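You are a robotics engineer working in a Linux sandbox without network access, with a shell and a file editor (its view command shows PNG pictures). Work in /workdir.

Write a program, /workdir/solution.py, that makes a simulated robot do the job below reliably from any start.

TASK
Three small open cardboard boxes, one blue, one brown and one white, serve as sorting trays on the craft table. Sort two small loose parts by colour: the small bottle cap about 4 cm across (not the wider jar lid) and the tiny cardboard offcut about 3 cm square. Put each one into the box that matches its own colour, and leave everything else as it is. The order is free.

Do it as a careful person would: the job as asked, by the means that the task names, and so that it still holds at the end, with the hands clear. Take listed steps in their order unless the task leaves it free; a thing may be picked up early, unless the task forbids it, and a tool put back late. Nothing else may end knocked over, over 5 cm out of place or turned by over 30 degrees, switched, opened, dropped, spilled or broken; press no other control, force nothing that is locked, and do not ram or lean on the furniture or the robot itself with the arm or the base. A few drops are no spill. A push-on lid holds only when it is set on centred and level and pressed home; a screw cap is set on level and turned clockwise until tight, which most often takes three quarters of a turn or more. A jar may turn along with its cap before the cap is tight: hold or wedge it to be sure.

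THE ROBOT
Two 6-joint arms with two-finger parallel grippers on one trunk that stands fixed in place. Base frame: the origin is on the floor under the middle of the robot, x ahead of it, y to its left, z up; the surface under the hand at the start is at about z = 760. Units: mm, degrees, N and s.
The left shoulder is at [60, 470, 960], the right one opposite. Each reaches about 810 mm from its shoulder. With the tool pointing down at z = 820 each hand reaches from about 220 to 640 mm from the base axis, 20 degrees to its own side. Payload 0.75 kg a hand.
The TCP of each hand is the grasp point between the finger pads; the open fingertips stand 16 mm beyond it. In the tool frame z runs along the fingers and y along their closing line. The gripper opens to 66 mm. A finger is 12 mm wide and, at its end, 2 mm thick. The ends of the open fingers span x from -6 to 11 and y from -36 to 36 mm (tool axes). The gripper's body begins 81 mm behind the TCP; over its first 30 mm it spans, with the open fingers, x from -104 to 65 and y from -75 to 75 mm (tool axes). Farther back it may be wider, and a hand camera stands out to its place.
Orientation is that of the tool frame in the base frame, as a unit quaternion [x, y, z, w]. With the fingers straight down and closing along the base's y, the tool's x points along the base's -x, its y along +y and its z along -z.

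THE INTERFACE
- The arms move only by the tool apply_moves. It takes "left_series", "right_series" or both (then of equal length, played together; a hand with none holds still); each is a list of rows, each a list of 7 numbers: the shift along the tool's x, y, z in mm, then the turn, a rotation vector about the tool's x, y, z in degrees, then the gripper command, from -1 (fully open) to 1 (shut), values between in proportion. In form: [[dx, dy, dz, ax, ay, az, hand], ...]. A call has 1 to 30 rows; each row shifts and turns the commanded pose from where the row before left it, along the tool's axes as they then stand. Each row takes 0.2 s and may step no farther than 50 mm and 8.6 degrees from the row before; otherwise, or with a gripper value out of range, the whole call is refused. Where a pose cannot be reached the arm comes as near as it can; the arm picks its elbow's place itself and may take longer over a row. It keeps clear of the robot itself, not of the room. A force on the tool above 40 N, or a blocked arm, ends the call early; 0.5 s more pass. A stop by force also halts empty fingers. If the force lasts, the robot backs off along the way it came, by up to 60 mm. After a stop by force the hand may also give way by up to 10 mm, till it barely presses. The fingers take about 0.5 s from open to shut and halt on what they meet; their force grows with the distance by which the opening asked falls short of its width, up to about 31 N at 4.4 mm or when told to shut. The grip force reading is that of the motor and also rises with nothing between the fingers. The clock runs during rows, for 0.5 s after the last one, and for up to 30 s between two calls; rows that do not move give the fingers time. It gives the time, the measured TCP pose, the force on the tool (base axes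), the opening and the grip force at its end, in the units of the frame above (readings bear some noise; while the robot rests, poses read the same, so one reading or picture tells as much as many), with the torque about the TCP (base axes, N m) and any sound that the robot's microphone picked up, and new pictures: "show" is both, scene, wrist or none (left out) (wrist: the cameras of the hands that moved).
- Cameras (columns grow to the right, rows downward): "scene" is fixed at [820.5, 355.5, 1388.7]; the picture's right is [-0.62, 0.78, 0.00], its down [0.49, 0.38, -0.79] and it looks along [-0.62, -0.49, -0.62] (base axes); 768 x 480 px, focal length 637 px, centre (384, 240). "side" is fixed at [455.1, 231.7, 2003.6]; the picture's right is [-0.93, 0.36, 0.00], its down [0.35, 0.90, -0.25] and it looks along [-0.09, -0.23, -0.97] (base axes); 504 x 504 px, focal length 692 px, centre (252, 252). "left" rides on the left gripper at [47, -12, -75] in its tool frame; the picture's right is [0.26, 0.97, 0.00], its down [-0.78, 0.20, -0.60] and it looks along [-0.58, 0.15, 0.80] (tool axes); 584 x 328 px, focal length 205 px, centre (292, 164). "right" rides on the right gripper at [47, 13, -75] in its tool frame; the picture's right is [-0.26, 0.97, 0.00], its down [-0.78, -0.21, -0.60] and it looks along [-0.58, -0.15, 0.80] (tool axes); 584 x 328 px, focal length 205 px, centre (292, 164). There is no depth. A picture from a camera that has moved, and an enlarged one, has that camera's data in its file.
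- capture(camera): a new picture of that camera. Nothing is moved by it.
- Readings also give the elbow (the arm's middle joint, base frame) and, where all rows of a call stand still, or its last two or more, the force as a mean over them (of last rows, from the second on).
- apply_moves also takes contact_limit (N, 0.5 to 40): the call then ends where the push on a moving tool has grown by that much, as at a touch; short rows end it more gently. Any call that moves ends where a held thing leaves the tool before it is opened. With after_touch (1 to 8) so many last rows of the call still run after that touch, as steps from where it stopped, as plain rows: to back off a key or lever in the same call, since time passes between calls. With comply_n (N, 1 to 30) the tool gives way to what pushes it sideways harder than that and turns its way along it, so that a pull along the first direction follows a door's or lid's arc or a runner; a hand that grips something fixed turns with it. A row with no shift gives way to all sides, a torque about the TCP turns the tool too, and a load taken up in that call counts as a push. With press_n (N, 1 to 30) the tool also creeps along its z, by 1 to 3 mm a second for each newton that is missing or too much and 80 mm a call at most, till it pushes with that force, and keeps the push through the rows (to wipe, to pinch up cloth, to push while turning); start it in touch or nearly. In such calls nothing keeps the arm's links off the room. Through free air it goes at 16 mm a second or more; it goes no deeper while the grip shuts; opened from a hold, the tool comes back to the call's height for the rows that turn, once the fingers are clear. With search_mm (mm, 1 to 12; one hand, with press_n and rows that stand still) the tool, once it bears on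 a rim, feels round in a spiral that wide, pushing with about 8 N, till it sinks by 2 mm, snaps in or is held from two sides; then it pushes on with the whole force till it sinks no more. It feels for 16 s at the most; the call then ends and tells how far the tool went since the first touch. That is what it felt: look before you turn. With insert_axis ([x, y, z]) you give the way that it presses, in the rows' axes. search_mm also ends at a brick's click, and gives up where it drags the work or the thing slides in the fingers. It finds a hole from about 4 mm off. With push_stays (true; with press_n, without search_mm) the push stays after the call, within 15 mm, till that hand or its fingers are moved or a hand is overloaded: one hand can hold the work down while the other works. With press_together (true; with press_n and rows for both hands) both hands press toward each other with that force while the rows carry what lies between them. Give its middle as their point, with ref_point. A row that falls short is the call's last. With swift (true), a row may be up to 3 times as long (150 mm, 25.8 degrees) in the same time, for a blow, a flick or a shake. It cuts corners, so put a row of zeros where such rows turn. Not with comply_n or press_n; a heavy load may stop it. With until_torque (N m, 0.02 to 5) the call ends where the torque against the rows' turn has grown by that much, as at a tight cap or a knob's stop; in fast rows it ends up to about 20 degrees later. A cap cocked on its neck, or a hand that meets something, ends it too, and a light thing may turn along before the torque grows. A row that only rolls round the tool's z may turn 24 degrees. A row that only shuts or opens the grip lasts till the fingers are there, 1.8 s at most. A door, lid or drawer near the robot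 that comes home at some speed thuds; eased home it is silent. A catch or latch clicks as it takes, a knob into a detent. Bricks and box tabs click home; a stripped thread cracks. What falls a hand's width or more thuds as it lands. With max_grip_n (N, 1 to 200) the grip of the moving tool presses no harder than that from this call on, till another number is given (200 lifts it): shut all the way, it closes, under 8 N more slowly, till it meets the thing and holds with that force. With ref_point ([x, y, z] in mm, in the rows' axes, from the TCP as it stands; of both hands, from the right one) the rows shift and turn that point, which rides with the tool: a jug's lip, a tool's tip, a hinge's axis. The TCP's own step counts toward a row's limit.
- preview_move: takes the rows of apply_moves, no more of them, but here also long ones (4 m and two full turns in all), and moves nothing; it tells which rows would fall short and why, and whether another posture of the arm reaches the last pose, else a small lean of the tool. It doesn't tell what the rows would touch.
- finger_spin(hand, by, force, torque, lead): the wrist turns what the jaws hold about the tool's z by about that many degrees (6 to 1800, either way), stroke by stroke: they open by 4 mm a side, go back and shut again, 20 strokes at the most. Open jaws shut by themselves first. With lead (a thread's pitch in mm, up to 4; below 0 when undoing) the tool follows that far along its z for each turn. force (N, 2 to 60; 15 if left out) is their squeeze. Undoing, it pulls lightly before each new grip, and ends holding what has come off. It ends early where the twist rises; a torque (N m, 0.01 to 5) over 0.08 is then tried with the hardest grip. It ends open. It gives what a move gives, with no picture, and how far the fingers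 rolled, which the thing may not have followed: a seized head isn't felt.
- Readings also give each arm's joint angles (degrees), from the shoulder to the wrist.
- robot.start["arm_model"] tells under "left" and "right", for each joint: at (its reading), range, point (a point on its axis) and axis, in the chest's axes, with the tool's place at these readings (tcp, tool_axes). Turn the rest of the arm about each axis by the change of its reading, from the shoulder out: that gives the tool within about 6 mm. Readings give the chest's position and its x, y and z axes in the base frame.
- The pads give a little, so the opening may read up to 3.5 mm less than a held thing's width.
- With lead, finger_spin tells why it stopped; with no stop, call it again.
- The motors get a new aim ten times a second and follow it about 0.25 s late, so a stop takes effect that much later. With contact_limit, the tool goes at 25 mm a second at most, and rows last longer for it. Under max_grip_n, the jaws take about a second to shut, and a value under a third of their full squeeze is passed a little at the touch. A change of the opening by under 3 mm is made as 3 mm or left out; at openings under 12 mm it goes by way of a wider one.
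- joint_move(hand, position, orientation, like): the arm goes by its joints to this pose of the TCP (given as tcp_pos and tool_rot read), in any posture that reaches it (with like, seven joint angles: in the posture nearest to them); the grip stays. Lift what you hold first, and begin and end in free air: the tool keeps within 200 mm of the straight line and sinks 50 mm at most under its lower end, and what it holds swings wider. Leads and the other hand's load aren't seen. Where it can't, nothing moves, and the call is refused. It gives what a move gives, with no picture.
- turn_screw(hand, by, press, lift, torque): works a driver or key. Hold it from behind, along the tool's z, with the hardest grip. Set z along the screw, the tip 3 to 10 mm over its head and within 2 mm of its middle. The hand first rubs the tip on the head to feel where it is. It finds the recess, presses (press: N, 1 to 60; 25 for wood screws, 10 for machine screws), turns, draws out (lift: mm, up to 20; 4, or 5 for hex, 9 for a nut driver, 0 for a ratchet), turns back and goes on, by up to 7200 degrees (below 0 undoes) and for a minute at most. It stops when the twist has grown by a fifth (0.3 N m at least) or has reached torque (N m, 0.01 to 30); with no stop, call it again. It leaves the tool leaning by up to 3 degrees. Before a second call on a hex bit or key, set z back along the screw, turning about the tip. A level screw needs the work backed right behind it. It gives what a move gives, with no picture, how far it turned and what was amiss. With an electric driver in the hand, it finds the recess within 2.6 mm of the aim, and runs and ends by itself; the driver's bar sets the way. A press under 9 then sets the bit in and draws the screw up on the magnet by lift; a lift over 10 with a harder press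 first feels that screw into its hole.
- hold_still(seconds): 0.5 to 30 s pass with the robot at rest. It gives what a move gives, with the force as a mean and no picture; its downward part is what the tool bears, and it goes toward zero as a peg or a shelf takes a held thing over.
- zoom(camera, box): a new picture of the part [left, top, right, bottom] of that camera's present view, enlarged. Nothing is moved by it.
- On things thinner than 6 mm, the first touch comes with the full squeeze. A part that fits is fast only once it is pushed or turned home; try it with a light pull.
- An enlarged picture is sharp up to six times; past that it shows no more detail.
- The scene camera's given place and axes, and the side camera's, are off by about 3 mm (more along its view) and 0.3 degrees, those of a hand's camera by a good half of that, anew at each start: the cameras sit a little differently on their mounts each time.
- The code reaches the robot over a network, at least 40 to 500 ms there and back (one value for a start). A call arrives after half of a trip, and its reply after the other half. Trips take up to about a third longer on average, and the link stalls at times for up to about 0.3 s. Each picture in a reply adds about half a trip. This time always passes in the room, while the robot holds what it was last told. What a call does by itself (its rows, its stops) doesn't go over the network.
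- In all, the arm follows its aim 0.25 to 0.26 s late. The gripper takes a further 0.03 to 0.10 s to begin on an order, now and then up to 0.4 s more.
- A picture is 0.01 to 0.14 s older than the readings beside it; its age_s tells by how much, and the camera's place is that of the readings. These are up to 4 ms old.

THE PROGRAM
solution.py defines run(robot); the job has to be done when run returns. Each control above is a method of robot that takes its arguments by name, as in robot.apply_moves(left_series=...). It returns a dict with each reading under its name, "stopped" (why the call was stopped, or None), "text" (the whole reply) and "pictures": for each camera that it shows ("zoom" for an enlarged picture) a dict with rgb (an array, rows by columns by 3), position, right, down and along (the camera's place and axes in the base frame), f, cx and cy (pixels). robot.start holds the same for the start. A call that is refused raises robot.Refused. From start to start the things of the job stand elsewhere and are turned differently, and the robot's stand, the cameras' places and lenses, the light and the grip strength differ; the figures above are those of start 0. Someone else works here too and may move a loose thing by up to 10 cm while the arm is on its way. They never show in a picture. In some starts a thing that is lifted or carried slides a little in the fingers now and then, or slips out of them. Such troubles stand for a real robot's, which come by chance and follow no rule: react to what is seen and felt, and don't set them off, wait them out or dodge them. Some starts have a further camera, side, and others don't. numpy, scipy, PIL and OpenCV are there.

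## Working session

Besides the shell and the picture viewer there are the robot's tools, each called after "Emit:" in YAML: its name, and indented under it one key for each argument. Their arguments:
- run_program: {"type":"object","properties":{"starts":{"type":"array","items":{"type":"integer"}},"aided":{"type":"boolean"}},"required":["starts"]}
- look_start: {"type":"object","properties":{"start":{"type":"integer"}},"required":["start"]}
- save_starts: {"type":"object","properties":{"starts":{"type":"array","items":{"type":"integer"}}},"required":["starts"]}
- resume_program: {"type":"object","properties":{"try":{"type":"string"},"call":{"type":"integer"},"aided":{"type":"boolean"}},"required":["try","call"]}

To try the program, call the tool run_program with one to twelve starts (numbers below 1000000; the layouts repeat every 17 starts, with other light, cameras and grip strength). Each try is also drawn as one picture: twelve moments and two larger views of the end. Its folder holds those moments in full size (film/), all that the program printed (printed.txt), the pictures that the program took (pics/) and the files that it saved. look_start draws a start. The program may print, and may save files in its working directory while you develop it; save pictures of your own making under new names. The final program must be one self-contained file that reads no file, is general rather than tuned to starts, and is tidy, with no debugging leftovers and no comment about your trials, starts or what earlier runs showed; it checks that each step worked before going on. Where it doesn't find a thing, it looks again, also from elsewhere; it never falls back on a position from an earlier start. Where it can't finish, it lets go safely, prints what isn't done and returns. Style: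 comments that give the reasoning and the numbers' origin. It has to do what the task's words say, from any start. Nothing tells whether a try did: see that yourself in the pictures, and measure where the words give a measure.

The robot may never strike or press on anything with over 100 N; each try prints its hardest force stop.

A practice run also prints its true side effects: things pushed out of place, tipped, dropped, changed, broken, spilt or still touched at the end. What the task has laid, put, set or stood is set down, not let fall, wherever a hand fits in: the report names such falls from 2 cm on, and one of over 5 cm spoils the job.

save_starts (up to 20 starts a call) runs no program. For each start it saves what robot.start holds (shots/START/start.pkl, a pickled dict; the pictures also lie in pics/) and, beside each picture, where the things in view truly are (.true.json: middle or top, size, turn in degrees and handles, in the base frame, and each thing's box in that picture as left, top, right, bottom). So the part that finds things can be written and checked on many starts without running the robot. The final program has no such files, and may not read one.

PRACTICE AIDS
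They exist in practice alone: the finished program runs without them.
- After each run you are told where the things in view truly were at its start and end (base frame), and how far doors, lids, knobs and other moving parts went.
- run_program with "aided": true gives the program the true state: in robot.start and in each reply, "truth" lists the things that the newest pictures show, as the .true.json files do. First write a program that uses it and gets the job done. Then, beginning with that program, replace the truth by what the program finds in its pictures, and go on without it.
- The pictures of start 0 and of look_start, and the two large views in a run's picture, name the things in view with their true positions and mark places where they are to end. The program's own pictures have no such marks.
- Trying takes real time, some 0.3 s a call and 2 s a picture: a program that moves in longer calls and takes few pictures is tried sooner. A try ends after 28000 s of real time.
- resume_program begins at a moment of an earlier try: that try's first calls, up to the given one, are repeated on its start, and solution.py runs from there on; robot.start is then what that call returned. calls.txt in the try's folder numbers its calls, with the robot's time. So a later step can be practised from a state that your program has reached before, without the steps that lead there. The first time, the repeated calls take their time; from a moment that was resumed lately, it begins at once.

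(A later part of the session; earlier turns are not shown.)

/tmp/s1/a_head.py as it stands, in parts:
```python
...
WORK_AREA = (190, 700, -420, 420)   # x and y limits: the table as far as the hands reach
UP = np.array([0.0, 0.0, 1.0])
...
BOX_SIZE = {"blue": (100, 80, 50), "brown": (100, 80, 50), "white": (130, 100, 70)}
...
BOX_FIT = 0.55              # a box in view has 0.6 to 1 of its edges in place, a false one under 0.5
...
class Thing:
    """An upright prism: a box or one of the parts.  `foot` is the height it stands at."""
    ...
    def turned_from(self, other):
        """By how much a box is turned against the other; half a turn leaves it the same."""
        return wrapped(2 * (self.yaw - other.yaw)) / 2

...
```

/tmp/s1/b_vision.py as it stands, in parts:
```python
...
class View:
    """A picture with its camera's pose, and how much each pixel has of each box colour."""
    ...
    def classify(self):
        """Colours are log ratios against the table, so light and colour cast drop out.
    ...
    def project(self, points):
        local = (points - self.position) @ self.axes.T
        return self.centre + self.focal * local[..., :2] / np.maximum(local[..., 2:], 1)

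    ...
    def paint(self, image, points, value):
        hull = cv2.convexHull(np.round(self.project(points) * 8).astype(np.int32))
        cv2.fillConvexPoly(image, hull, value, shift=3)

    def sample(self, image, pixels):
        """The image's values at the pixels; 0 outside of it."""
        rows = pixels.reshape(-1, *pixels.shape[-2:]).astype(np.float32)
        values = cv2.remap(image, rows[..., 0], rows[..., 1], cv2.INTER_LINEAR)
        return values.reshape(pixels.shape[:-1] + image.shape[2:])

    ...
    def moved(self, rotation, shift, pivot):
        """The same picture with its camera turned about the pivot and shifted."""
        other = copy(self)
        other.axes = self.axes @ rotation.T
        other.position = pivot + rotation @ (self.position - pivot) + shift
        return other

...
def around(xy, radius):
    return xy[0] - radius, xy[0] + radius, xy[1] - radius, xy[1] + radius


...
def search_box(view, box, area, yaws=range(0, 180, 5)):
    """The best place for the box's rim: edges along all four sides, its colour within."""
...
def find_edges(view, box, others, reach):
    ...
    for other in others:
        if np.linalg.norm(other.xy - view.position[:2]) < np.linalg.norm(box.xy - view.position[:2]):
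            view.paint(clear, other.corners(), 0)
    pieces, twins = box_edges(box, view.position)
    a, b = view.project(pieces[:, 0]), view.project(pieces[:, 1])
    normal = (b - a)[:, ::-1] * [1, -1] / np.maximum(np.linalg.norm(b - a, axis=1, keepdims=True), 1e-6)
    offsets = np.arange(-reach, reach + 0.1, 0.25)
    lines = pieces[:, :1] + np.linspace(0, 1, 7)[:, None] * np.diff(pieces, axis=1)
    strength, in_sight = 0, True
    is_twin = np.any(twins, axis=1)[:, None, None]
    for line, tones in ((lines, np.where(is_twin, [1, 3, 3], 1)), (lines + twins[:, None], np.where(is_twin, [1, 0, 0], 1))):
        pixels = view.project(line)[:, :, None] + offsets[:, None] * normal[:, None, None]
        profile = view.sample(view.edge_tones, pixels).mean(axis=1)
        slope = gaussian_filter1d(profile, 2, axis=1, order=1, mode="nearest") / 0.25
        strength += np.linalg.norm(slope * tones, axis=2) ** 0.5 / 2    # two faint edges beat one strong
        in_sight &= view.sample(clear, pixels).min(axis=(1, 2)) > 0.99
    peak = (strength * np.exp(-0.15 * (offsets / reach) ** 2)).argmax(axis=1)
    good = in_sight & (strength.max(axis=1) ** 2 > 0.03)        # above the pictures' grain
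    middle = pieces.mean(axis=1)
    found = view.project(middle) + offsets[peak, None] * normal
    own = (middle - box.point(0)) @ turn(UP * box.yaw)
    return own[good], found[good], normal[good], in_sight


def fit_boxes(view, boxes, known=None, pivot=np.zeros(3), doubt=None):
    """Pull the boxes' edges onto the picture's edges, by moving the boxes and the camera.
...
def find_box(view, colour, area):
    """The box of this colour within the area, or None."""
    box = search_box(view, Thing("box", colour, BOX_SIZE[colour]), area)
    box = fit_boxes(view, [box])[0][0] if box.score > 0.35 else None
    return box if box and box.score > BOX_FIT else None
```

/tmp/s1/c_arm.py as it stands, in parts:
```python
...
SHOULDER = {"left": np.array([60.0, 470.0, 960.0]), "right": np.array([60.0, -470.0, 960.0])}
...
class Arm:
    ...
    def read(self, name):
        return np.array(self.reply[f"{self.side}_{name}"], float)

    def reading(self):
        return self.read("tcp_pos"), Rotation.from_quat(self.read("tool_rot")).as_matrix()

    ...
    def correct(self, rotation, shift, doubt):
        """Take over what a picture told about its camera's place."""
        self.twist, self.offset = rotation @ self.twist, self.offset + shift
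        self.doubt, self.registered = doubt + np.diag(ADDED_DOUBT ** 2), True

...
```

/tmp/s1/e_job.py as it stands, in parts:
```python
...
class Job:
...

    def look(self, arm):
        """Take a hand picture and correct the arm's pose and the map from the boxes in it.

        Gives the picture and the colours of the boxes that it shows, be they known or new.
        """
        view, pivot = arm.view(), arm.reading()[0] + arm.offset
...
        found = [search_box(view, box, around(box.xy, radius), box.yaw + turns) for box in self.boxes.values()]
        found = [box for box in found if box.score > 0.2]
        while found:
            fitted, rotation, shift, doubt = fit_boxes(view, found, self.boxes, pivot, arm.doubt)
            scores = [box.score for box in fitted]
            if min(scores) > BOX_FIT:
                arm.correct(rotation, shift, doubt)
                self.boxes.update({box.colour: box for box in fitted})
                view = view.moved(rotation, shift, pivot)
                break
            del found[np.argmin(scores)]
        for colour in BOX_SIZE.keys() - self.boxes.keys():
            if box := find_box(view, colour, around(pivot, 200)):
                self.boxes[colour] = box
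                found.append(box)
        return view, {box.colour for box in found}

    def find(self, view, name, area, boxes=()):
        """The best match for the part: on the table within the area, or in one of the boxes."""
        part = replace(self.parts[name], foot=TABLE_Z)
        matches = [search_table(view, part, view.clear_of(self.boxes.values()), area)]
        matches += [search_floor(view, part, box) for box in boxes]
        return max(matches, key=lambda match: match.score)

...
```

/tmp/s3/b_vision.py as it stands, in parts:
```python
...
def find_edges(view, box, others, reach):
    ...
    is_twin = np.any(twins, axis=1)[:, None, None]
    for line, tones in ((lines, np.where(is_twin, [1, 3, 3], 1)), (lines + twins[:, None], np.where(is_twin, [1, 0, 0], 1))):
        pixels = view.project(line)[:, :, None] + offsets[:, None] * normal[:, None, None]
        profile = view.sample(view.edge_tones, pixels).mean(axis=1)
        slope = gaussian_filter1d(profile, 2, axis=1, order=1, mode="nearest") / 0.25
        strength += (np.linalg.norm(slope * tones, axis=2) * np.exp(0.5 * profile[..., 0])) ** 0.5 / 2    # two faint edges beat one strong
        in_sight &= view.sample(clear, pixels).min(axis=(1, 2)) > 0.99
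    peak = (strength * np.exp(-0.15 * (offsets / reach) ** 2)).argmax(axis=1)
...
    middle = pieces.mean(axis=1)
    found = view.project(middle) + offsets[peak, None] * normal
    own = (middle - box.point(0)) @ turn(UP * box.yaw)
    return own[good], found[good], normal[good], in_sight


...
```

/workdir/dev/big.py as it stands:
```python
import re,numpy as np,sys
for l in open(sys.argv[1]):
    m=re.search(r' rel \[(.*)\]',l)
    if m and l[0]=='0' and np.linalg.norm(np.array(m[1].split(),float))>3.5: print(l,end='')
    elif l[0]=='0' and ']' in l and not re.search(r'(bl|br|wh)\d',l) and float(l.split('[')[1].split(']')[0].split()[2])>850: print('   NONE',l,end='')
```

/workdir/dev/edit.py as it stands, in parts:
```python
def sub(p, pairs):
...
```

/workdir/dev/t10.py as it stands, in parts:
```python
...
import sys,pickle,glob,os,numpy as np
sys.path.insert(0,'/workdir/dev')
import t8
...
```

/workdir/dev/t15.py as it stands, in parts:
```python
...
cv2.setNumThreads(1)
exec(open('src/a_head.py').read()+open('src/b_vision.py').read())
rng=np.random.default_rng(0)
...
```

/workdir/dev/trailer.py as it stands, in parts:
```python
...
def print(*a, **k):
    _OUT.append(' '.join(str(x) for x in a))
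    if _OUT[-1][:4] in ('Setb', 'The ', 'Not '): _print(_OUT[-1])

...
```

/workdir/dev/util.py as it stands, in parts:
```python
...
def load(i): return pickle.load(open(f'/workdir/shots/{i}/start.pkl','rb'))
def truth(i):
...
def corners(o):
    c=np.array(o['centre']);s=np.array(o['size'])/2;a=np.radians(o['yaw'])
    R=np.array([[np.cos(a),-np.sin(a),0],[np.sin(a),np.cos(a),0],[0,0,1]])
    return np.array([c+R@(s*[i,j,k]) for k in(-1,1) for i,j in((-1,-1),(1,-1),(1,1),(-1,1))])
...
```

```bash
cd /workdir && rm -rf /tmp/s4 /tmp/s5; cp -r src /tmp/s4; cp -r /tmp/s3 /tmp/s5; python3 - <<'E'
import sys; sys.path.insert(0,'/workdir/dev')
from edit import sub
for d in ('/tmp/s4','/tmp/s5'):
  sub(d+'/e_job.py',[
(('    def look(self, arm):','    def find(self, view'),'''    def register(self, arm, view, pivot, lift):
        """Fit the mapped boxes and the camera to a hand picture, starting `lift` higher than thought.

        Gives the boxes that fit, and the camera's turn, shift and remaining doubt.
        """
        view = view.moved(np.eye(3), UP * lift, pivot)
        radius, turns = (25, np.arange(-6, 7, 2)) if arm.registered else (45, np.arange(-12, 13, 3))
        boxes = [search_box(view, box, around(box.xy, radius), box.yaw + turns) for box in self.boxes.values()]
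        boxes = [box for box in boxes if box.score > 0.2]
        while boxes:
            fitted, rotation, shift, doubt = fit_boxes(view, boxes, self.boxes, pivot + UP * lift, arm.doubt)
            scores = [box.score for box in fitted]
            if min(scores) > BOX_FIT:
                return fitted, rotation, shift + UP * lift, doubt
            del boxes[np.argmin(scores)]
        return [], None, None, None

    def look(self, arm):
        """Take a hand picture and correct the arm's pose and the map from the boxes in it.

        Gives the picture and the colours of the boxes that it shows, be they known or new.
        """
        view, pivot = arm.view(), arm.reading()[0] + arm.offset
        # From close by, a wrong height makes a box seem another size, and its edges get mixed up.
        fits = {lift: self.register(arm, view, pivot, lift) for lift in (0, -6, 6)}
        best = max(fits, key=lambda lift: sum(box.score - 0.4 for box in fits[lift][0]) - 0.015 * abs(lift))
        found, rotation, shift, doubt = fits[best]
        if found:
            arm.correct(rotation, shift, doubt)
            view = view.moved(rotation, shift, pivot)
        unmapped = [colour for colour in BOX_SIZE if colour not in self.boxes]
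        found += filter(None, (find_box(view, colour, around(pivot, 200)) for colour in unmapped))
        self.boxes.update({box.colour: box for box in found})
        return view, {box.colour for box in found}

'''),
])
E
for v in 4 5; do SRC=/tmp/s$v python3 dev/replay.py -v $(cat /tmp/runs) > /tmp/s$v.out; echo == $v; tail -2 /tmp/s$v.out; grep -E "MISS|FALSE|misses|lacks" /tmp/s$v.out; done;  python3 dev/big.py /tmp/s5.out
```

```text
== 4
{'looks': 247, 'miss': 0, 'false': 0, 'late': 0, 'lost': 0, 't': 159} seen 308 score 0.865 0.65
rel cap [ 1.8  3.4  8.6 16.7] offcut [2.6 4.6 5.4 5.6] yaw [0.3 0.6 0.9 0.9] jump x10 [ 1.6  1.6  1.  12.7 14.1 12.2]
== 5
{'looks': 247, 'miss': 0, 'false': 0, 'late': 3, 'lost': 0, 't': 137} seen 313 score 0.874 0.69
rel cap [1.8 2.6 5.8 7. ] offcut [2.5 4.4 5.  5.7] yaw [0.4 0.7 1.2 1.4] jump x10 [ 1.5  1.4  1.1 11.9 12.7 11. ]
009_start0 #87 watch misses {'brown'}
009_start0 #91 watch misses {'brown'}
009_start0 #104 watch misses {'brown'}
   NONE 009_start0 #7 r [ 362. -153.  863.][-0. -3. -0.] [-0.3  0.  -2.9 -4.2 -1.2  0.6] 
009_start0 #24 r [491. -24. 865.][  4. -32.   1.] [ 1.3 -0.1 -2.8 -6.4 -1.   1.7] bl1.00 br0.56 rel [-7.  -0.7]
009_start0 #27 r [508. -23. 835.][  4. -32.   1.] [ 1.5 -0.1 -2.9 -6.4 -1.8  2. ] bl0.79 br0.64 rel [-6.8 -1.2]
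   NONE 009_start4 #72 l [294. 119. 868.][29.  1.  0.] [-0.5  2.4 -0.2  6.3  3.2 -0.5] 
009_start4 #100 l [466.  74. 819.][20.  1. -4.] [-0.7  2.6  0.   4.8  2.3 -1.2] br0.90 rel [-2.2 -3.1]
011_start1 #78 l [432. 166. 865.][1. 1. 0.] [ 0.7  0.6  2.7 -1.7 -2.6 -1.2] br1.00 rel [ 0.8 -4.6]
011_start1 #81 l [433. 170. 828.][ 1. -0.  0.] [ 0.7  0.5  2.9 -1.9 -1.8 -0.5] br1.00 rel [ 0.5 -3.7]
   NONE 011_start12 #67 l [585. 376. 862.][ 1. -0.  1.] [ 0.3 -2.9 -0.9 16.5  0.9 -4.7] 
   NONE 011_start12 #72 l [572. 377. 938.][ 0. -0.  1.] [ 0.3 -2.9 -0.9 16.5  0.9 -4.7] 
011_start12 #108 l [391. 114. 865.][46. -1.  4.] [ 1.5 -3.1 -1.6 13.3  0.5 -6.4] br1.00 rel [2.8 3.8]
011_start12 #114 l [385. 119. 821.][46. -1.  5.] [ 1.3 -3.  -1.7 13.5  0.3 -5.9] br1.00 rel [3.3 3.3]
   NONE 011_start13 #7 r [ 372. -163.  866.][ 1.  4. -0.] [-1.8  1.2  3.4  4.5 -7.1  4.7] 
011_start13 #25 r [426. -39. 868.][-19.   4.   6.] [-2.1  1.1  3.2 -2.4 -4.5  4.3] bl0.89 rel [ 4.3 -0.7]
   NONE 011_start3 #57 l [325. 145. 866.][119.  20.  -0.] [ 2.5 -1.3 -3.5  4.7  6.7  0.1] 
   NONE 011_start5 #61 r [ 610. -375.  940.][  0. -12.   3.] [ 0.5  0.5 -1.8 -7.8  3.7 -1.2] 
   NONE 011_start5 #65 r [ 638. -370.  938.][  0. -20.   4.] [ 0.4  0.5 -1.7 -6.7  2.3 -1.4] 
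011_start5 #92 l [404. 161. 861.][ 3.  0. -1.] [ 3.2 -0.3 -4.  -5.6  7.9 -4.4] bl0.71 br0.84 rel [4.8 1.8]
011_start5 #95 l [408. 162. 821.][ 3. -0. -1.] [ 3.2 -0.5 -4.1 -6.1  7.4 -3.9] br0.94 rel [5.6 0.5]
012_start11 #29 r [510. -80. 830.][ 40. -13.  -0.] [-3.1 -0.5  2.1 -5.3 -2.4  2.1] bl0.76 rel [-4.4  0.8]
   NONE 012_start5 #147 r [ 611. -375.  937.][  0. -12.   3.] [ 0.1 -0.  -2.1 -6.4  2.3 -3.5] 
   NONE 012_start5 #151 r [ 609. -372.  937.][  0. -11.   3.] [ 0.2 -0.  -1.8 -6.5  2.2 -2.7] 
   NONE 012_start6 #18 r [ 360. -147.  941.][-0.  1.  0.] [ 0.6 -3.5  0.2  2.4  6.5 -1.3] 
012_start8 #102 l [535.  75. 863.][121.  24.  -1.] [-0.9  1.9 -0.7 -1.3  1.6 -0.5] br1.00 rel [-1.5  4.3]
012_start8 #106 l [540.  62. 825.][121.  24.  -0.] [-0.9  1.8 -0.7 -2.3  0.4 -2.4] br1.00 rel [-3.3  2.7]
```

```bash
cd /workdir && python3 - <<'E'
import sys; sys.path.insert(0,'/workdir/dev')
from edit import sub
sub('src/b_vision.py',[
(('''    strength, in_sight = 0, True''','''    peak = (strength'''),'''    # At a rim, the colour changes on its far side only; the twin is a change of light alone.
    is_rim = np.any(twins, axis=1)[:, None, None]
    strength, in_sight = 0, True
    for line, weights in ((lines, [1, 3, 3]), (lines + twins[:, None], [1, 0, 0])):
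        pixels = view.project(line)[:, :, None] + offsets[:, None] * normal[:, None, None]
        profile = view.sample(view.edge_tones, pixels).mean(axis=1)
        slope = gaussian_filter1d(profile, 2, axis=1, order=1, mode="nearest") / 0.25
        # Logs draw a blurred edge toward its dark side; weighting by brightness draws it back.
        slope *= np.where(is_rim, weights, 1) * np.exp(0.5 * profile[..., :1])
        strength += np.linalg.norm(slope, axis=2) ** 0.5 / 2    # two faint edges beat one strong
        in_sight &= view.sample(clear, pixels).min(axis=(1, 2)) > 0.99
'''),
('** 2 > 0.03)','** 2 > 0.02)'),
])
E
cat > dev/t20.py <<'E'
"""search and fit scores of true and false boxes, scene and hand cameras"""
import sys,pickle,glob; sys.path.insert(0,'dev')
from util import *
cv2.setNumThreads(1)
exec(''.join(open(f).read() for f in sorted(glob.glob('src/[a-e]_*.py'))))
np.set_printoptions(precision=2,suppress=True,linewidth=200)
def test(v,T,area,tag):
    out=[]
    for c in BOX_SIZE:
        if c not in T: continue
        t=Thing('box',c,BOX_SIZE[c],np.array(T[c]['centre'][:2],float),T[c]['yaw'])
        for hide in (0,1):
            w=copy(v)
            if hide: w.free=v.free.copy(); w.paint(w.free,t.corners(-12),0)
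            b=search_box(w,t,area)
            if b.score<0.2: continue
            f=fit_boxes(w,[b])[0][0]
            out.append((tag,c,bool(np.linalg.norm(f.xy-t.xy)<20 and abs(f.turned_from(t))<6),b.score,f.score,hide,np.linalg.norm(f.xy-t.xy)))
    return out
def one(src):
    if isinstance(src,int):
        return test(View(load(src)['pictures']['scene']),{n.split()[0]:o for n,o in truth(src).items() if n.endswith('cardboard box')},WORK_AREA,('scene',src))
    T={};out=[];ns=0
    for n,k,r in pickle.load(open(src+'/log.pkl','rb')):
        if n=='view':
            if k['pose']['tip'][2]>850:
                v=View(pic); v.free=k['free'].astype(np.float32); v.classify(); v.position=k['position']; v.axes=k['axes']
                out+=test(v,T,around(k['pose']['tip'],200),('hand',src[5:],k['n']))
            continue
        for t in r.get('truth') or []:
            if t['name'].endswith('cardboard box'): T[t['name'].split()[0]]=t
        if 'left_tcp_pos' in r: rep=r
        if n=='capture':
            pic=r['pictures'][k['camera']]
            if k['camera']=='scene' and all(abs(rep[s+'_tcp_pos'][1])>330 for s in SHOULDER) and ns<3: ns+=1; out+=test(View(pic),T,WORK_AREA,('scene',src[5:],ns))
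    return out
from multiprocessing import Pool
R=sum(Pool(2).map(one,list(range(34))+sorted(glob.glob('runs/012_*'))+['runs/011_start13','runs/011_start12'],1),[])
pickle.dump(R,open('/tmp/t20.pkl','wb'))
for cam in('scene','hand'):
    G=np.array([r[3:5] for r in R if r[0][0]==cam and r[2]]); print(cam,len(G),'true',np.percentile(G,[0,3,10,50],axis=0).T, np.percentile(G.sum(1),[0,3,10,50]))
    print(' low true',[(r[0][1:],r[1],round(r[3],2),round(r[4],2)) for r in R if r[0][0]==cam and r[2] and r[4]<0.58 and r[3]>0.35])
    print(' false',[(r[0][1:],r[1],round(r[3],2),round(float(r[4]),2),r[5],round(r[6])) for r in R if r[0][0]==cam and not r[2] and r[3]+r[4]>0.8])
E
time python3 dev/t20.py
```

```text
scene 167 true [[0.48 0.72 0.78 0.85]
 [0.68 0.72 0.75 0.88]] [1.36 1.53 1.58 1.72]
 low true []
 false [((1,), 'brown', 0.48, 0.41, 1, 511), ((1,), 'white', 0.4, 0.41, 1, 282), ((2,), 'white', 0.33, 0.53, 1, 484), ((5,), 'brown', 0.47, 0.39, 1, 493), ((5,), 'white', 0.55, 0.39, 1, 280), ((7,), 'brown', 0.34, 0.53, 1, 521), ((8,), 'brown', 0.38, 0.78, 1, 395), ((9,), 'brown', 0.3, 0.62, 1, 229), ((11,), 'brown', 0.48, 0.54, 1, 427), ((13,), 'white', 0.56, 0.57, 0, 22), ((14,), 'white', 0.41, 0.44, 1, 321), ((15,), 'white', 0.42, 0.47, 1, 234), ((17,), 'white', 0.43, 0.47, 1, 441), ((18,), 'brown', 0.29, 0.66, 1, 261), ((22,), 'blue', 0.2, 0.75, 1, 119), ((23,), 'blue', 0.42, 0.47, 1, 272), ((28,), 'brown', 0.29, 0.65, 1, 229), ((28,), 'white', 0.58, 0.38, 1, 700), (('012_start11', 1), 'brown', 0.49, 0.5, 1, 427), (('012_start11', 2), 'brown', 0.47, 0.56, 1, 427), (('012_start11', 3), 'brown', 0.49, 0.54, 1, 428), (('012_start2', 1), 'white', 0.34, 0.47, 1, 506), (('012_start2', 2), 'white', 0.34, 0.5, 1, 500), (('012_start2', 3), 'white', 0.33, 0.5, 1, 499), (('012_start5',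 1), 'blue', 0.31, 0.53, 1, 403), (('012_start5', 1), 'brown', 0.47, 0.39, 1, 540), (('012_start5', 2), 'blue', 0.31, 0.59, 1, 389), (('012_start5', 2), 'brown', 0.47, 0.5, 1, 503), (('012_start5', 3), 'brown', 0.47, 0.5, 1, 507), (('012_start8', 1), 'brown', 0.38, 0.61, 1, 395), (('012_start8', 2), 'brown', 0.37, 0.67, 1, 395), (('012_start8', 3), 'brown', 0.39, 0.67, 1, 395), (('011_start13', 1), 'brown', 0.4, 0.5, 1, 337), (('011_start13', 2), 'brown', 0.41, 0.5, 1, 337), (('011_start13', 3), 'brown', 0.42, 0.5, 1, 336)]
hand 112 true [[0.3  0.32 0.38 0.58]
 [0.47 0.57 0.65 0.89]] [0.87 0.92 1.09 1.48]
 low true [(('012_start15', 74), 'brown', 0.48, np.float64(0.47)), (('011_start12', 108), 'brown', 0.45, np.float64(0.53))]
 false [(('012_start11', 5), 'brown', 0.28, 0.81, 0, 14), (('012_start11', 74), 'white', 0.21, 0.64, 0, 137), (('012_start15', 26), 'white', 0.31, 0.71, 0, 25), (('012_start15', 47), 'white', 0.3, 0.64, 0, 25), (('012_start15', 51), 'white', 0.31, 0.62, 0, 73), (('012_start15', 99), 'white', 0.25, 0.71, 0, 617), (('012_start15', 99), 'white', 0.25, 0.71, 1, 617), (('012_start5', 9), 'white', 0.28, 0.67, 1, 226), (('012_start5', 147), 'white', 0.46, 0.46, 0, 422), (('012_start5', 147), 'white', 0.46, 0.46, 1, 422), (('012_start5', 149), 'blue', 0.42, 0.46, 0, 324), (('012_start5', 149), 'blue', 0.42, 0.46, 1, 324), (('012_start5', 151), 'white', 0.48, 0.39, 0, 425), (('012_start5', 151), 'white', 0.48, 0.39, 1, 425), (('012_start5', 153), 'white', 0.25, 0.56, 1, 234), (('012_start6', 41), 'brown', 0.34, 0.5, 0, 49), (('012_start6', 65), 'brown', 0.29, 0.55, 0, 52), (('012_start6', 76), 'blue', 0.33, 0.81, 0, 14), (('012_start6', 78), 'brown', 0.54, 0.39, 0, 11), (('012_start8', 8), 'blue', 0.56, 0.36, 0, 19), (('012_start8', 39), 'white', 0.23, 0.57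, 0, 21), (('012_start8', 79), 'brown', 0.32, 0.5, 0, 63), (('011_start13', 5), 'white', 0.3, 0.57, 1, 236), (('011_start12', 5), 'blue', 0.39, 0.76, 0, 14), (('011_start12', 5), 'white', 0.27, 0.56, 1, 241), (('011_start12', 35), 'white', 0.26, 0.64, 0, 66)]
real	4m39.148s
user	8m37.646s
sys	0m1.187s
```

```bash
cd /workdir && ls && wc -l src/*.py && cat src/a_head.py src/b_vision.py
```

```text
build.sh
dev
pics
runs
shots
solution.py
src
src_v1
src_v2
start0
  123 src/a_head.py
  322 src/b_vision.py
  237 src/c_arm.py
  144 src/d_plan.py
  358 src/e_job.py
 1184 total
"""Sort the bottle cap and the cardboard offcut into the boxes of their own colour.

The scene camera gives a first map of the boxes and the parts.  The arm readings are some
millimetres and degrees off, so each hand picture is registered on the boxes' edges, which
tells where that hand truly is.  A part is then found again from close by, pinched off the
table, checked, set down on the floor of its box and looked at there.  Whatever fails a
check is searched for and done again.  Units: mm, degrees, N; base frame unless noted.
"""
from copy import copy
from dataclasses import dataclass, replace
from functools import cached_property
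from itertools import product

import cv2
import numpy as np
from scipy.ndimage import gaussian_filter1d
from scipy.optimize import least_squares
from scipy.spatial.transform import Rotation

TABLE_Z = 760.0             # from the robot's description; the last millimetres are felt
WORK_AREA = (190, 700, -420, 420)   # x and y limits: the table as far as the hands reach
UP = np.array([0.0, 0.0, 1.0])

# Sizes of the things, measured in enlarged pictures.
BOX_SIZE = {"blue": (100, 80, 50), "brown": (100, 80, 50), "white": (130, 100, 70)}
WALL = 3.2                  # thickness of the boxes' walls and floors; the rims are half round
PART_COLOUR = {"cap": "blue", "offcut": "brown"}
PART_SIZE = {"cap": (34, 34, 16), "offcut": (28.5, 28.5, 4)}    # the offcut's mean sides

# The gripper, in tool axes.  The fingers are wedges; their slopes were measured side-on.
TIP = np.array([3.5, 0.0, 16.0])    # the middle between the two fingertips
FULL_OPENING = 66.0
GRIP_FORCE = 15.0           # half the full squeeze; less can't drag the tips over the table
RELEASE_SPARE = 7.0         # opening beyond the part's width: the pads give up to 3.5 of it

CRUISE_Z = TABLE_Z + 105    # fingertips in transit: 35 over the tallest box
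LOOK_Z = TABLE_Z + 180      # from here a hand's camera takes in a whole box
BOX_FIT = 0.55              # a box in view has 0.6 to 1 of its edges in place, a false one under 0.5
SURE = 0.4                  # a part in plain view scores 0.5 to 1, look-alikes less than this


def turn(vector):
    """Rotation matrix of a rotation vector in degrees."""
    return Rotation.from_rotvec(vector, degrees=True).as_matrix()


def turn_vector(matrix):
    return Rotation.from_matrix(matrix).as_rotvec(degrees=True)


def wrapped(angles):
    return (angles + 180) % 360 - 180


def unit(vector):
    return vector / max(np.linalg.norm(vector), 1e-9)


def ramp(value, low, high):
    return np.clip((value - low) / (high - low), 0, 1)


def finger_section(height, opening):
    """Corners (tool axes) of both fingers' cross-sections this far behind their tips."""
    back, front = -2 - 0.33 * height, 9 + 0.24 * height + np.clip(0.4 * (height - 50), 0, 6)
    inner = opening / 2 + 0.08 * height
    outer = opening / 2 + min(2 + 0.42 * height, 27)
    return np.array([[[x, side * y, TIP[2] - height] for x in (back, front) for y in (inner, outer)]
                     for side in (-1, 1)])


@dataclass
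class Thing:
    """An upright prism: a box or one of the parts.  `foot` is the height it stands at."""
    name: str
    colour: str
    size: tuple
    xy: np.ndarray = None
    yaw: float = 0.0
    foot: float = TABLE_Z
    score: float = 0.0      # how well the picture agreed with it, up to 1

    @property
    def top(self):
        return self.foot + self.size[2]

    def point(self, z):
        return np.array([*self.xy, z])

    def ring(self, z, inset=0.0):
        """The corners of the footprint, anticlockwise, at height z."""
        if self.name == "cap":
            angles = np.linspace(0, 2 * np.pi, 24, endpoint=False)
            shape = np.column_stack([np.cos(angles), np.sin(angles)])
        else:
            shape = np.array([[1, -1], [1, 1], [-1, 1], [-1, -1]])
        flat = shape * (np.array(self.size[:2]) / 2 - inset) @ turn(UP * self.yaw)[:2, :2].T
        return np.column_stack([flat + self.xy, np.full(len(flat), z)])

    def corners(self, inset=0.0):
        return np.vstack([self.ring(self.foot, inset), self.ring(self.top - inset, inset)])

    def is_near(self, other):
        """Whether two sightings of a part are of one place, within the cameras' errors."""
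        return other is not None and np.linalg.norm(self.xy - other.xy) < 20

    def turned_from(self, other):
        """By how much a box is turned against the other; half a turn leaves it the same."""
        return wrapped(2 * (self.yaw - other.yaw)) / 2

    def agrees_with(self, other):
        """Whether a box stands as the other does, within the cameras' errors."""
        return np.linalg.norm(self.xy - other.xy) < 12 and abs(self.turned_from(other)) < 4

    def outside(self, points):
        """Level distance of points from the footprint's outline; below 0 within it."""
        x, y = points[..., 0] - self.xy[0], points[..., 1] - self.xy[1]
        cos, sin = np.cos(np.radians(self.yaw)), np.sin(np.radians(self.yaw))
        along, across = abs(cos * x + sin * y) - self.size[0] / 2, abs(cos * y - sin * x) - self.size[1] / 2
        past_corner = np.minimum(along, across) > 0
        return np.where(past_corner, np.sqrt(along ** 2 + across ** 2), np.maximum(along, across))


# ---------------------------------------------------------------------------- seeing

class View:
    """A picture with its camera's pose, and how much each pixel has of each box colour."""

    def __init__(self, picture, fingers=()):
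        self.position = np.array(picture["position"], float)
        self.axes = np.array([picture[key] for key in ("right", "down", "along")], float)
        self.focal = picture["f"]
        self.centre = np.array([picture["cx"], picture["cy"]]) - 0.5    # as array indices
        self.rgb = picture["rgb"].astype(np.float32)
        self.free = np.ones(self.rgb.shape[:2], np.float32)             # 0 where hidden
        for finger in fingers:
            self.paint(self.free, finger, 0)
        self.free = cv2.erode(self.free, np.ones((7, 7)))
        self.classify()

    def classify(self):
        """Colours are log ratios against the table, so light and colour cast drop out.

        Against it, brown card has 0.16 more of `yellow` (a ratio that shade leaves alone),
        blue things have 0.8 more of `blue`, and white or grey ones 0.3.
        """
        red, green, blue = cv2.GaussianBlur(np.log(self.rgb + 8), (0, 0), 0.8).transpose(2, 0, 1)
        tones = np.dstack([(red + green + blue) / 3, 2 * green - red - blue, blue - red])
        clipped = ramp(np.exp(red) - 8, 242, 252)       # overexposed wood turns yellow
        x, y = self.on_plane(np.dstack(np.mgrid[:red.shape[0], :red.shape[1]][::-1]), TABLE_Z)
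        table = tones[(x > 280) & (x < 700) & (abs(y) < 400) & (self.free > 0) & (clipped < 0.5)]
        if len(table) < 500:
            table = tones.reshape(-1, 3)
        bright = table[table[:, 0] >= np.median(table[:, 0])]
        light, yellow, blue = (tones - np.median(bright, axis=0)).transpose(2, 0, 1)
        self.colour = {
            "blue": ramp(blue, 0.3, 0.6) * ramp(light, -2.3, -1.8),
            "brown": ramp(yellow, 0.04, 0.12) * ramp(blue, 0.1, -0.05) * (1 - clipped),
            "white": ramp(blue, 0.0, 0.15) * ramp(blue, 0.7, 0.55) * ramp(light, -1.6, -1.2),
        }
        self.light = light
        self.bare = (1 - np.max(list(self.colour.values()), axis=0)) * ramp(light, -0.9, -0.6)
        self.robot = (light < -1.1) & (blue > 0.1) & (blue < 0.55)      # dark and grey
        self.edge_tones = np.dstack([light, 2 * yellow, blue])          # of like grain

    def project(self, points):
        local = (points - self.position) @ self.axes.T
        return self.centre + self.focal * local[..., :2] / np.maximum(local[..., 2:], 1)

    def on_plane(self, pixels, z):
        """x and y of the points at height z that these pixels show."""
        rays = (pixels - self.centre) / self.focal @ self.axes[:2] + self.axes[2]
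        reach = (z - self.position[2]) / np.minimum(rays[..., 2], -1e-3)
        return self.position[0] + reach * rays[..., 0], self.position[1] + reach * rays[..., 1]

    def paint(self, image, points, value):
        hull = cv2.convexHull(np.round(self.project(points) * 8).astype(np.int32))
        cv2.fillConvexPoly(image, hull, value, shift=3)

    def sample(self, image, pixels):
        """The image's values at the pixels; 0 outside of it."""
        rows = pixels.reshape(-1, *pixels.shape[-2:]).astype(np.float32)
        values = cv2.remap(image, rows[..., 0], rows[..., 1], cv2.INTER_LINEAR)
        return values.reshape(pixels.shape[:-1] + image.shape[2:])

    def plan(self, area, z, grid):
        """A grid over the area at height z, and its pixels: to redraw the picture from above."""
        xy = np.dstack(np.meshgrid(np.arange(*area[:2], grid), np.arange(*area[2:], grid)))
        return xy, self.project(np.dstack([xy, np.full(xy.shape[:2], z)]))

    def moved(self, rotation, shift, pivot):
        """The same picture with its camera turned about the pivot and shifted."""
        other = copy(self)
        other.axes = self.axes @ rotation.T
        other.position = pivot + rotation @ (self.position - pivot) + shift
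        return other

    def clear_of(self, things):
        """Mask of the pixels that show neither the robot nor one of these things."""
        mask = self.free * ~self.robot
        for thing in things:
            self.paint(mask, thing.corners(inset=-1.5), 0)
        return mask


def around(xy, radius):
    return xy[0] - radius, xy[0] + radius, xy[1] - radius, xy[1] + radius


def stencil(points, half):
    """The filled hull of points (in cells from the middle), in a square of 2 * half + 1 cells."""
    fine = np.zeros((8 * half + 4,) * 2, np.float32)
    hull = cv2.convexHull(np.round((points + half) * 4 + 1.5).astype(np.int32))
    cv2.fillConvexPoly(fine, hull, 1)
    return cv2.resize(fine, None, fx=0.25, fy=0.25, interpolation=cv2.INTER_AREA)


def correlate(image, kernel):
    return cv2.filter2D(image, -1, kernel, borderType=cv2.BORDER_CONSTANT)


def search_box(view, box, area, yaws=range(0, 180, 5)):
    """The best place for the box's rim: edges along all four sides, its colour within."""
    grid = 2.5
    half = int(np.hypot(*box.size[:2]) / 2 / grid) + 3
    xy, pixels = view.plan(np.add(area, np.array([-1, 1, -1, 1]) * half * grid), box.top, grid)
    seen = view.sample(view.free, pixels)
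    colour = view.sample(view.colour[box.colour], pixels) * seen
    tones = cv2.GaussianBlur(view.sample(view.edge_tones, pixels), (0, 0), 0.7)
    dy, dx = np.gradient(tones, axis=(0, 1)) * (cv2.erode(seen, np.ones((5, 5))) > 0.99)[..., None]
    xx, yy, xy2 = (dx * dx).sum(axis=2), (dy * dy).sum(axis=2), 2 * (dx * dy).sum(axis=2)
    best = replace(box, score=0.0)
    for yaw in yaws:
        axes = turn(UP * yaw)[:2, :2].astype(np.float32)
        slope = [np.sqrt(np.abs(c * c * xx + c * s * xy2 + s * s * yy)) for c, s in axes.T]
        rim = replace(box, xy=np.zeros(2), yaw=yaw).ring(0, WALL / 2)[:, :2] / grid
        edges = 0
        for k in (0, 1):
            side = stencil(np.vstack([rim[k:k + 2] + axes[:, k] * d for d in (-0.7, 0.7)]), half)
            sides = side + side[::-1, ::-1]
            contrast = ramp(slope[k] - slope[1 - k], 0, 0.07)
            edges = edges + correlate(contrast, sides / sides.sum()) / 2
        inside = stencil(rim, half)
        fill = correlate(colour, inside) / (correlate(seen, inside) + 0.05 * inside.sum())
        score = (edges * fill)[half:-half, half:-half]
        peak = np.unravel_index(score.argmax(), score.shape)
        if score[peak] > best.score:
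            best = replace(box, xy=xy[half:, half:][peak], yaw=float(yaw), score=float(score[peak]))
    return best


def match_outline(view, part, evidence, clear, radius):
    """Slide the part's outline over the evidence (0 to 1 a pixel) around where it stands.

    Evidence inside the outline counts for a place, its lack against it, and so does evidence
    just outside: that rules out the larger jar lid and card pieces.  Hidden pixels don't
    count, but some of the surroundings have to be in sight.
    """
    grid, band = 0.75, 8.0
    shrink = (view.position[2] - part.top) / (view.position[2] - part.foot)
    slant = (part.xy - view.position[:2]) * (shrink - 1)        # where its foot appears
    half = int((np.hypot(*part.size[:2]) / 2 + np.abs(slant).max() + band) / grid) + 1
    xy, pixels = view.plan(around(part.xy, radius + half * grid), part.top, grid)
    seen, present = view.sample(clear, pixels), view.sample(evidence * clear, pixels)
    disc = cv2.getStructuringElement(cv2.MORPH_ELLIPSE, (2 * int(band / grid) + 1,) * 2)
    best = replace(part, score=0.0)
    for yaw in [0] if part.name == "cap" else range(0, 90, 3):
        top = replace(part, yaw=yaw).ring(0)[:, :2] - part.xy
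        inside = stencil(np.vstack([top, top * shrink + slant]) / grid, half)
        outside = cv2.dilate(inside, disc) - inside
        score = (correlate(present, 2 * inside - 1.5 * outside) - correlate(seen, inside)) / inside.sum()
        score *= ramp(correlate(seen, outside) / outside.sum(), 0.1, 0.4)
        score = score[half:-half, half:-half]
        peak = np.unravel_index(score.argmax(), score.shape)
        if score[peak] > best.score:
            best = replace(part, xy=xy[half:, half:][peak], yaw=float(yaw), score=float(score[peak]))
    return best


def search_table(view, part, clear, area):
    """The best match for the part in the area; its outline is tried at the likeliest blobs."""
    grid, width = 2.0, part.size[0]
    evidence = ramp(cv2.GaussianBlur(view.colour[part.colour], (0, 0), 0.7), 0.1, 0.7)    # despeckled
    xy, pixels = view.plan(area, part.top, grid)
    present = view.sample(evidence * clear, pixels)
    blobs = np.subtract(*(cv2.GaussianBlur(present, (0, 0), share * width / grid, borderType=cv2.BORDER_CONSTANT)
                          for share in (0.25, 0.7)))
    best = replace(part, score=0.0)
    for _ in range(6):
        peak = np.unravel_index(blobs.argmax(), blobs.shape)
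        if blobs[peak] < 0.15:
            break
        match = match_outline(view, replace(part, xy=xy[peak]), evidence, clear, width / 2)
        best = max(best, match, key=lambda thing: thing.score)
        blobs[np.linalg.norm(xy - xy[peak], axis=2) < width] = 0
    return best


def search_floor(view, part, box):
    """The best match for the part on the box's floor, by a sharp change all round its outline.

    In a box of its own colour it shows only as lighter than the floor; in another one the cap
    is bluer and the offcut less blue.  Outline without an edge counts against a place, so
    the corner of a shadow, which gives two sides, scores nothing.
    """
    part = replace(part, foot=box.foot + WALL, score=0.0)
    tone = view.light if part.colour == box.colour else view.edge_tones[..., 2] * (1 if part.colour == "blue" else -1)
    opening = np.zeros_like(view.free)
    view.paint(opening, box.ring(box.top, WALL), 1)
    xy, pixels = view.plan(around(box.xy, max(box.size) * 0.65), part.top, 1.0)
    seen = cv2.erode(view.sample(opening * view.free, pixels), np.ones((5, 5))) > 0.99
    dy, dx = np.gradient(cv2.GaussianBlur(view.sample(tone, pixels), (0, 0), 1.0)) * seen
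    leeway = cv2.getStructuringElement(cv2.MORPH_ELLIPSE, (3, 3) if part.name == "cap" else (5, 5))
    fits = box.outside(xy) < -part.size[0] / 2
    best = part
    for yaw in [0] if part.name == "cap" else range(0, 90, 5):
        ring, score = replace(part, xy=np.zeros(2), yaw=yaw).ring(0)[:, :2], 0
        for a, b in zip(ring, np.roll(ring, -1, axis=0)):
            inward = -(a + b) / np.linalg.norm(a + b)
            rise = cv2.dilate(ramp(inward[0] * dx + inward[1] * dy, 0.03, 0.08), leeway)
            side = stencil(np.array([a + 0.1 * (b - a), b + 0.1 * (a - b), (a + b) / 2 + inward]), 24)
            score += (2 * correlate(rise, side / side.sum()) - 1) * fits / len(ring)
        peak = np.unravel_index(score.argmax(), score.shape)
        if score[peak] > best.score:
            best = replace(part, xy=xy[peak], yaw=float(yaw), score=float(score[peak]))
    return best


def box_edges(box, eye):
    """The edges of a box from this eye point: pieces (n, 2, 3), and the way to each one's twin.

    These are the far side of each round rim, the foot of each wall that faces the eye, and
    the two upright edges of the outline.  A rim's twin edge is its near shoulder, where it
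    turns into the darker wall; either of the two may be the stronger.
    """
    rim, foot = box.ring(box.top - WALL / 2, WALL / 2), box.ring(box.foot)
    along = np.roll(foot, -1, axis=0) - foot
    along /= np.linalg.norm(along, axis=1, keepdims=True)
    outward = np.cross(along, UP)
    facing = np.sum(outward * (eye - foot), axis=1) > 0
    edges = []
    for i in range(4):
        ends, near = [i, (i + 1) % 4], 1 if facing[i] else -1
        far = np.cross(along[i], eye - rim[i])
        far *= -near * WALL / 2 / np.linalg.norm(far)
        shoulder = WALL / 2 * (0.87 * near * outward[i] + 0.5 * UP)
        edges.append((rim[ends] + far, shoulder - far, 5))
        if facing[i]:
            edges.append((foot[ends], np.zeros(3), 4))
        if facing[i] != facing[i - 1]:
            edges.append((np.array([foot[i], foot[i] + UP * box.size[2]]), np.zeros(3), 2))
    pieces, twins = [], []
    for (a, b), twin, count in edges:
        points = a + np.linspace(0.08, 0.92, count + 1)[:, None] * (b - a)
        pieces += zip(points[:-1], points[1:])
        twins += [twin] * count
    return np.array(pieces), np.array(twins)


def find_edges(view, box, others, reach):
    """Look for each piece of the box's edges within `reach` pixels of where it should be.

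    Gives the middles of the pieces that were found (in the box's own axes), their pixels and
    their normals in the picture; and, for all the pieces, whether they are in sight.
    """
    clear = view.free.copy()
    for other in others:
        if np.linalg.norm(other.xy - view.position[:2]) < np.linalg.norm(box.xy - view.position[:2]):
            view.paint(clear, other.corners(), 0)
    pieces, twins = box_edges(box, view.position)
    a, b = view.project(pieces[:, 0]), view.project(pieces[:, 1])
    normal = (b - a)[:, ::-1] * [1, -1] / np.maximum(np.linalg.norm(b - a, axis=1, keepdims=True), 1e-6)
    offsets = np.arange(-reach, reach + 0.1, 0.25)
    lines = pieces[:, :1] + np.linspace(0, 1, 7)[:, None] * np.diff(pieces, axis=1)
    # At a rim, the colour changes on its far side only; the twin is a change of light alone.
    is_rim = np.any(twins, axis=1)[:, None, None]
    strength, in_sight = 0, True
    for line, weights in ((lines, [1, 3, 3]), (lines + twins[:, None], [1, 0, 0])):
        pixels = view.project(line)[:, :, None] + offsets[:, None] * normal[:, None, None]
        profile = view.sample(view.edge_tones, pixels).mean(axis=1)
        slope = gaussian_filter1d(profile, 2, axis=1, order=1, mode="nearest") / 0.25
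        # Logs draw a blurred edge toward its dark side; weighting by brightness draws it back.
        slope *= np.where(is_rim, weights, 1) * np.exp(0.5 * profile[..., :1])
        strength += np.linalg.norm(slope, axis=2) ** 0.5 / 2    # two faint edges beat one strong
        in_sight &= view.sample(clear, pixels).min(axis=(1, 2)) > 0.99
    peak = (strength * np.exp(-0.15 * (offsets / reach) ** 2)).argmax(axis=1)
    good = in_sight & (strength.max(axis=1) ** 2 > 0.02)        # above the pictures' grain
    middle = pieces.mean(axis=1)
    found = view.project(middle) + offsets[peak, None] * normal
    own = (middle - box.point(0)) @ turn(UP * box.yaw)
    return own[good], found[good], normal[good], in_sight


def fit_boxes(view, boxes, known=None, pivot=np.zeros(3), doubt=None):
    """Pull the boxes' edges onto the picture's edges, by moving the boxes and the camera.

    `doubt` is the covariance of the camera's turn about the pivot and of its shift; without
    it the camera is fixed.  A box keeps within about 2 mm and 1 degree of its place in
    `known`, if it has one there.  Gives the fitted boxes, and the camera's turn, shift and
    remaining doubt.  A box's score is the share of its edges in sight (taken as at least half
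    of all) that lie within a pixel.
    """
    known = known or {}
    slack = np.zeros((6, 6)) if doubt is None else np.linalg.cholesky(doubt)

    def unpack(x):
        spin, shift = np.split(slack @ x[:6], 2)
        placed = [replace(box, xy=box.xy + d[:2], yaw=box.yaw + d[2])
                  for box, d in zip(boxes, x[6:].reshape(-1, 3))]
        return view.moved(turn(spin), shift, pivot), placed

    def misfits(camera, placed):
        return [np.sum((camera.project(box.point(0) + own @ turn(UP * box.yaw).T) - found) * normal, axis=1)
                for box, (own, found, normal, _) in zip(placed, edges)]

    def cost(x):
        """Edges scatter by 0.6 pixels; the pieces of one edge err alike, so each counts half.

        Large misfits count less than squared: an edge may be a wrong one, a box may be nudged.
        """
        camera, placed = unpack(x)
        pixels = np.concatenate(misfits(camera, placed)) / 0.6
        strays = np.ravel([[*(box.xy - known[box.colour].xy) / 2, box.turned_from(known[box.colour])]
                           for box in placed if box.colour in known])
        return np.concatenate([0.5 * pixels / (1 + pixels ** 2) ** 0.4,
                               strays / (1 + strays ** 2 / 2) ** 0.25, x[:6], x[6:] / 30])

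    x = np.zeros(6 + 3 * len(boxes))
    for reach in (6, 4, 3, 3):
        camera, placed = unpack(x)
        edges = [find_edges(camera, box, placed, reach) for box in placed]
        fit = least_squares(cost, x, max_nfev=20)
        x = fit.x
    camera, placed = unpack(x)
    placed = [replace(box, score=np.sum(np.abs(misfit) < 1) / max(in_sight.sum(), len(in_sight) / 2))
              for box, misfit, (*_, in_sight) in zip(placed, misfits(camera, placed), edges)]
    spin, shift = np.split(slack @ x[:6], 2)
    return placed, turn(spin), shift, slack @ np.linalg.inv(fit.jac.T @ fit.jac)[:6, :6] @ slack.T


def find_box(view, colour, area):
    """The box of this colour within the area, or None."""
    box = search_box(view, Thing("box", colour, BOX_SIZE[colour]), area)
    box = fit_boxes(view, [box])[0][0] if box.score > 0.35 else None
    return box if box and box.score > BOX_FIT else None
```

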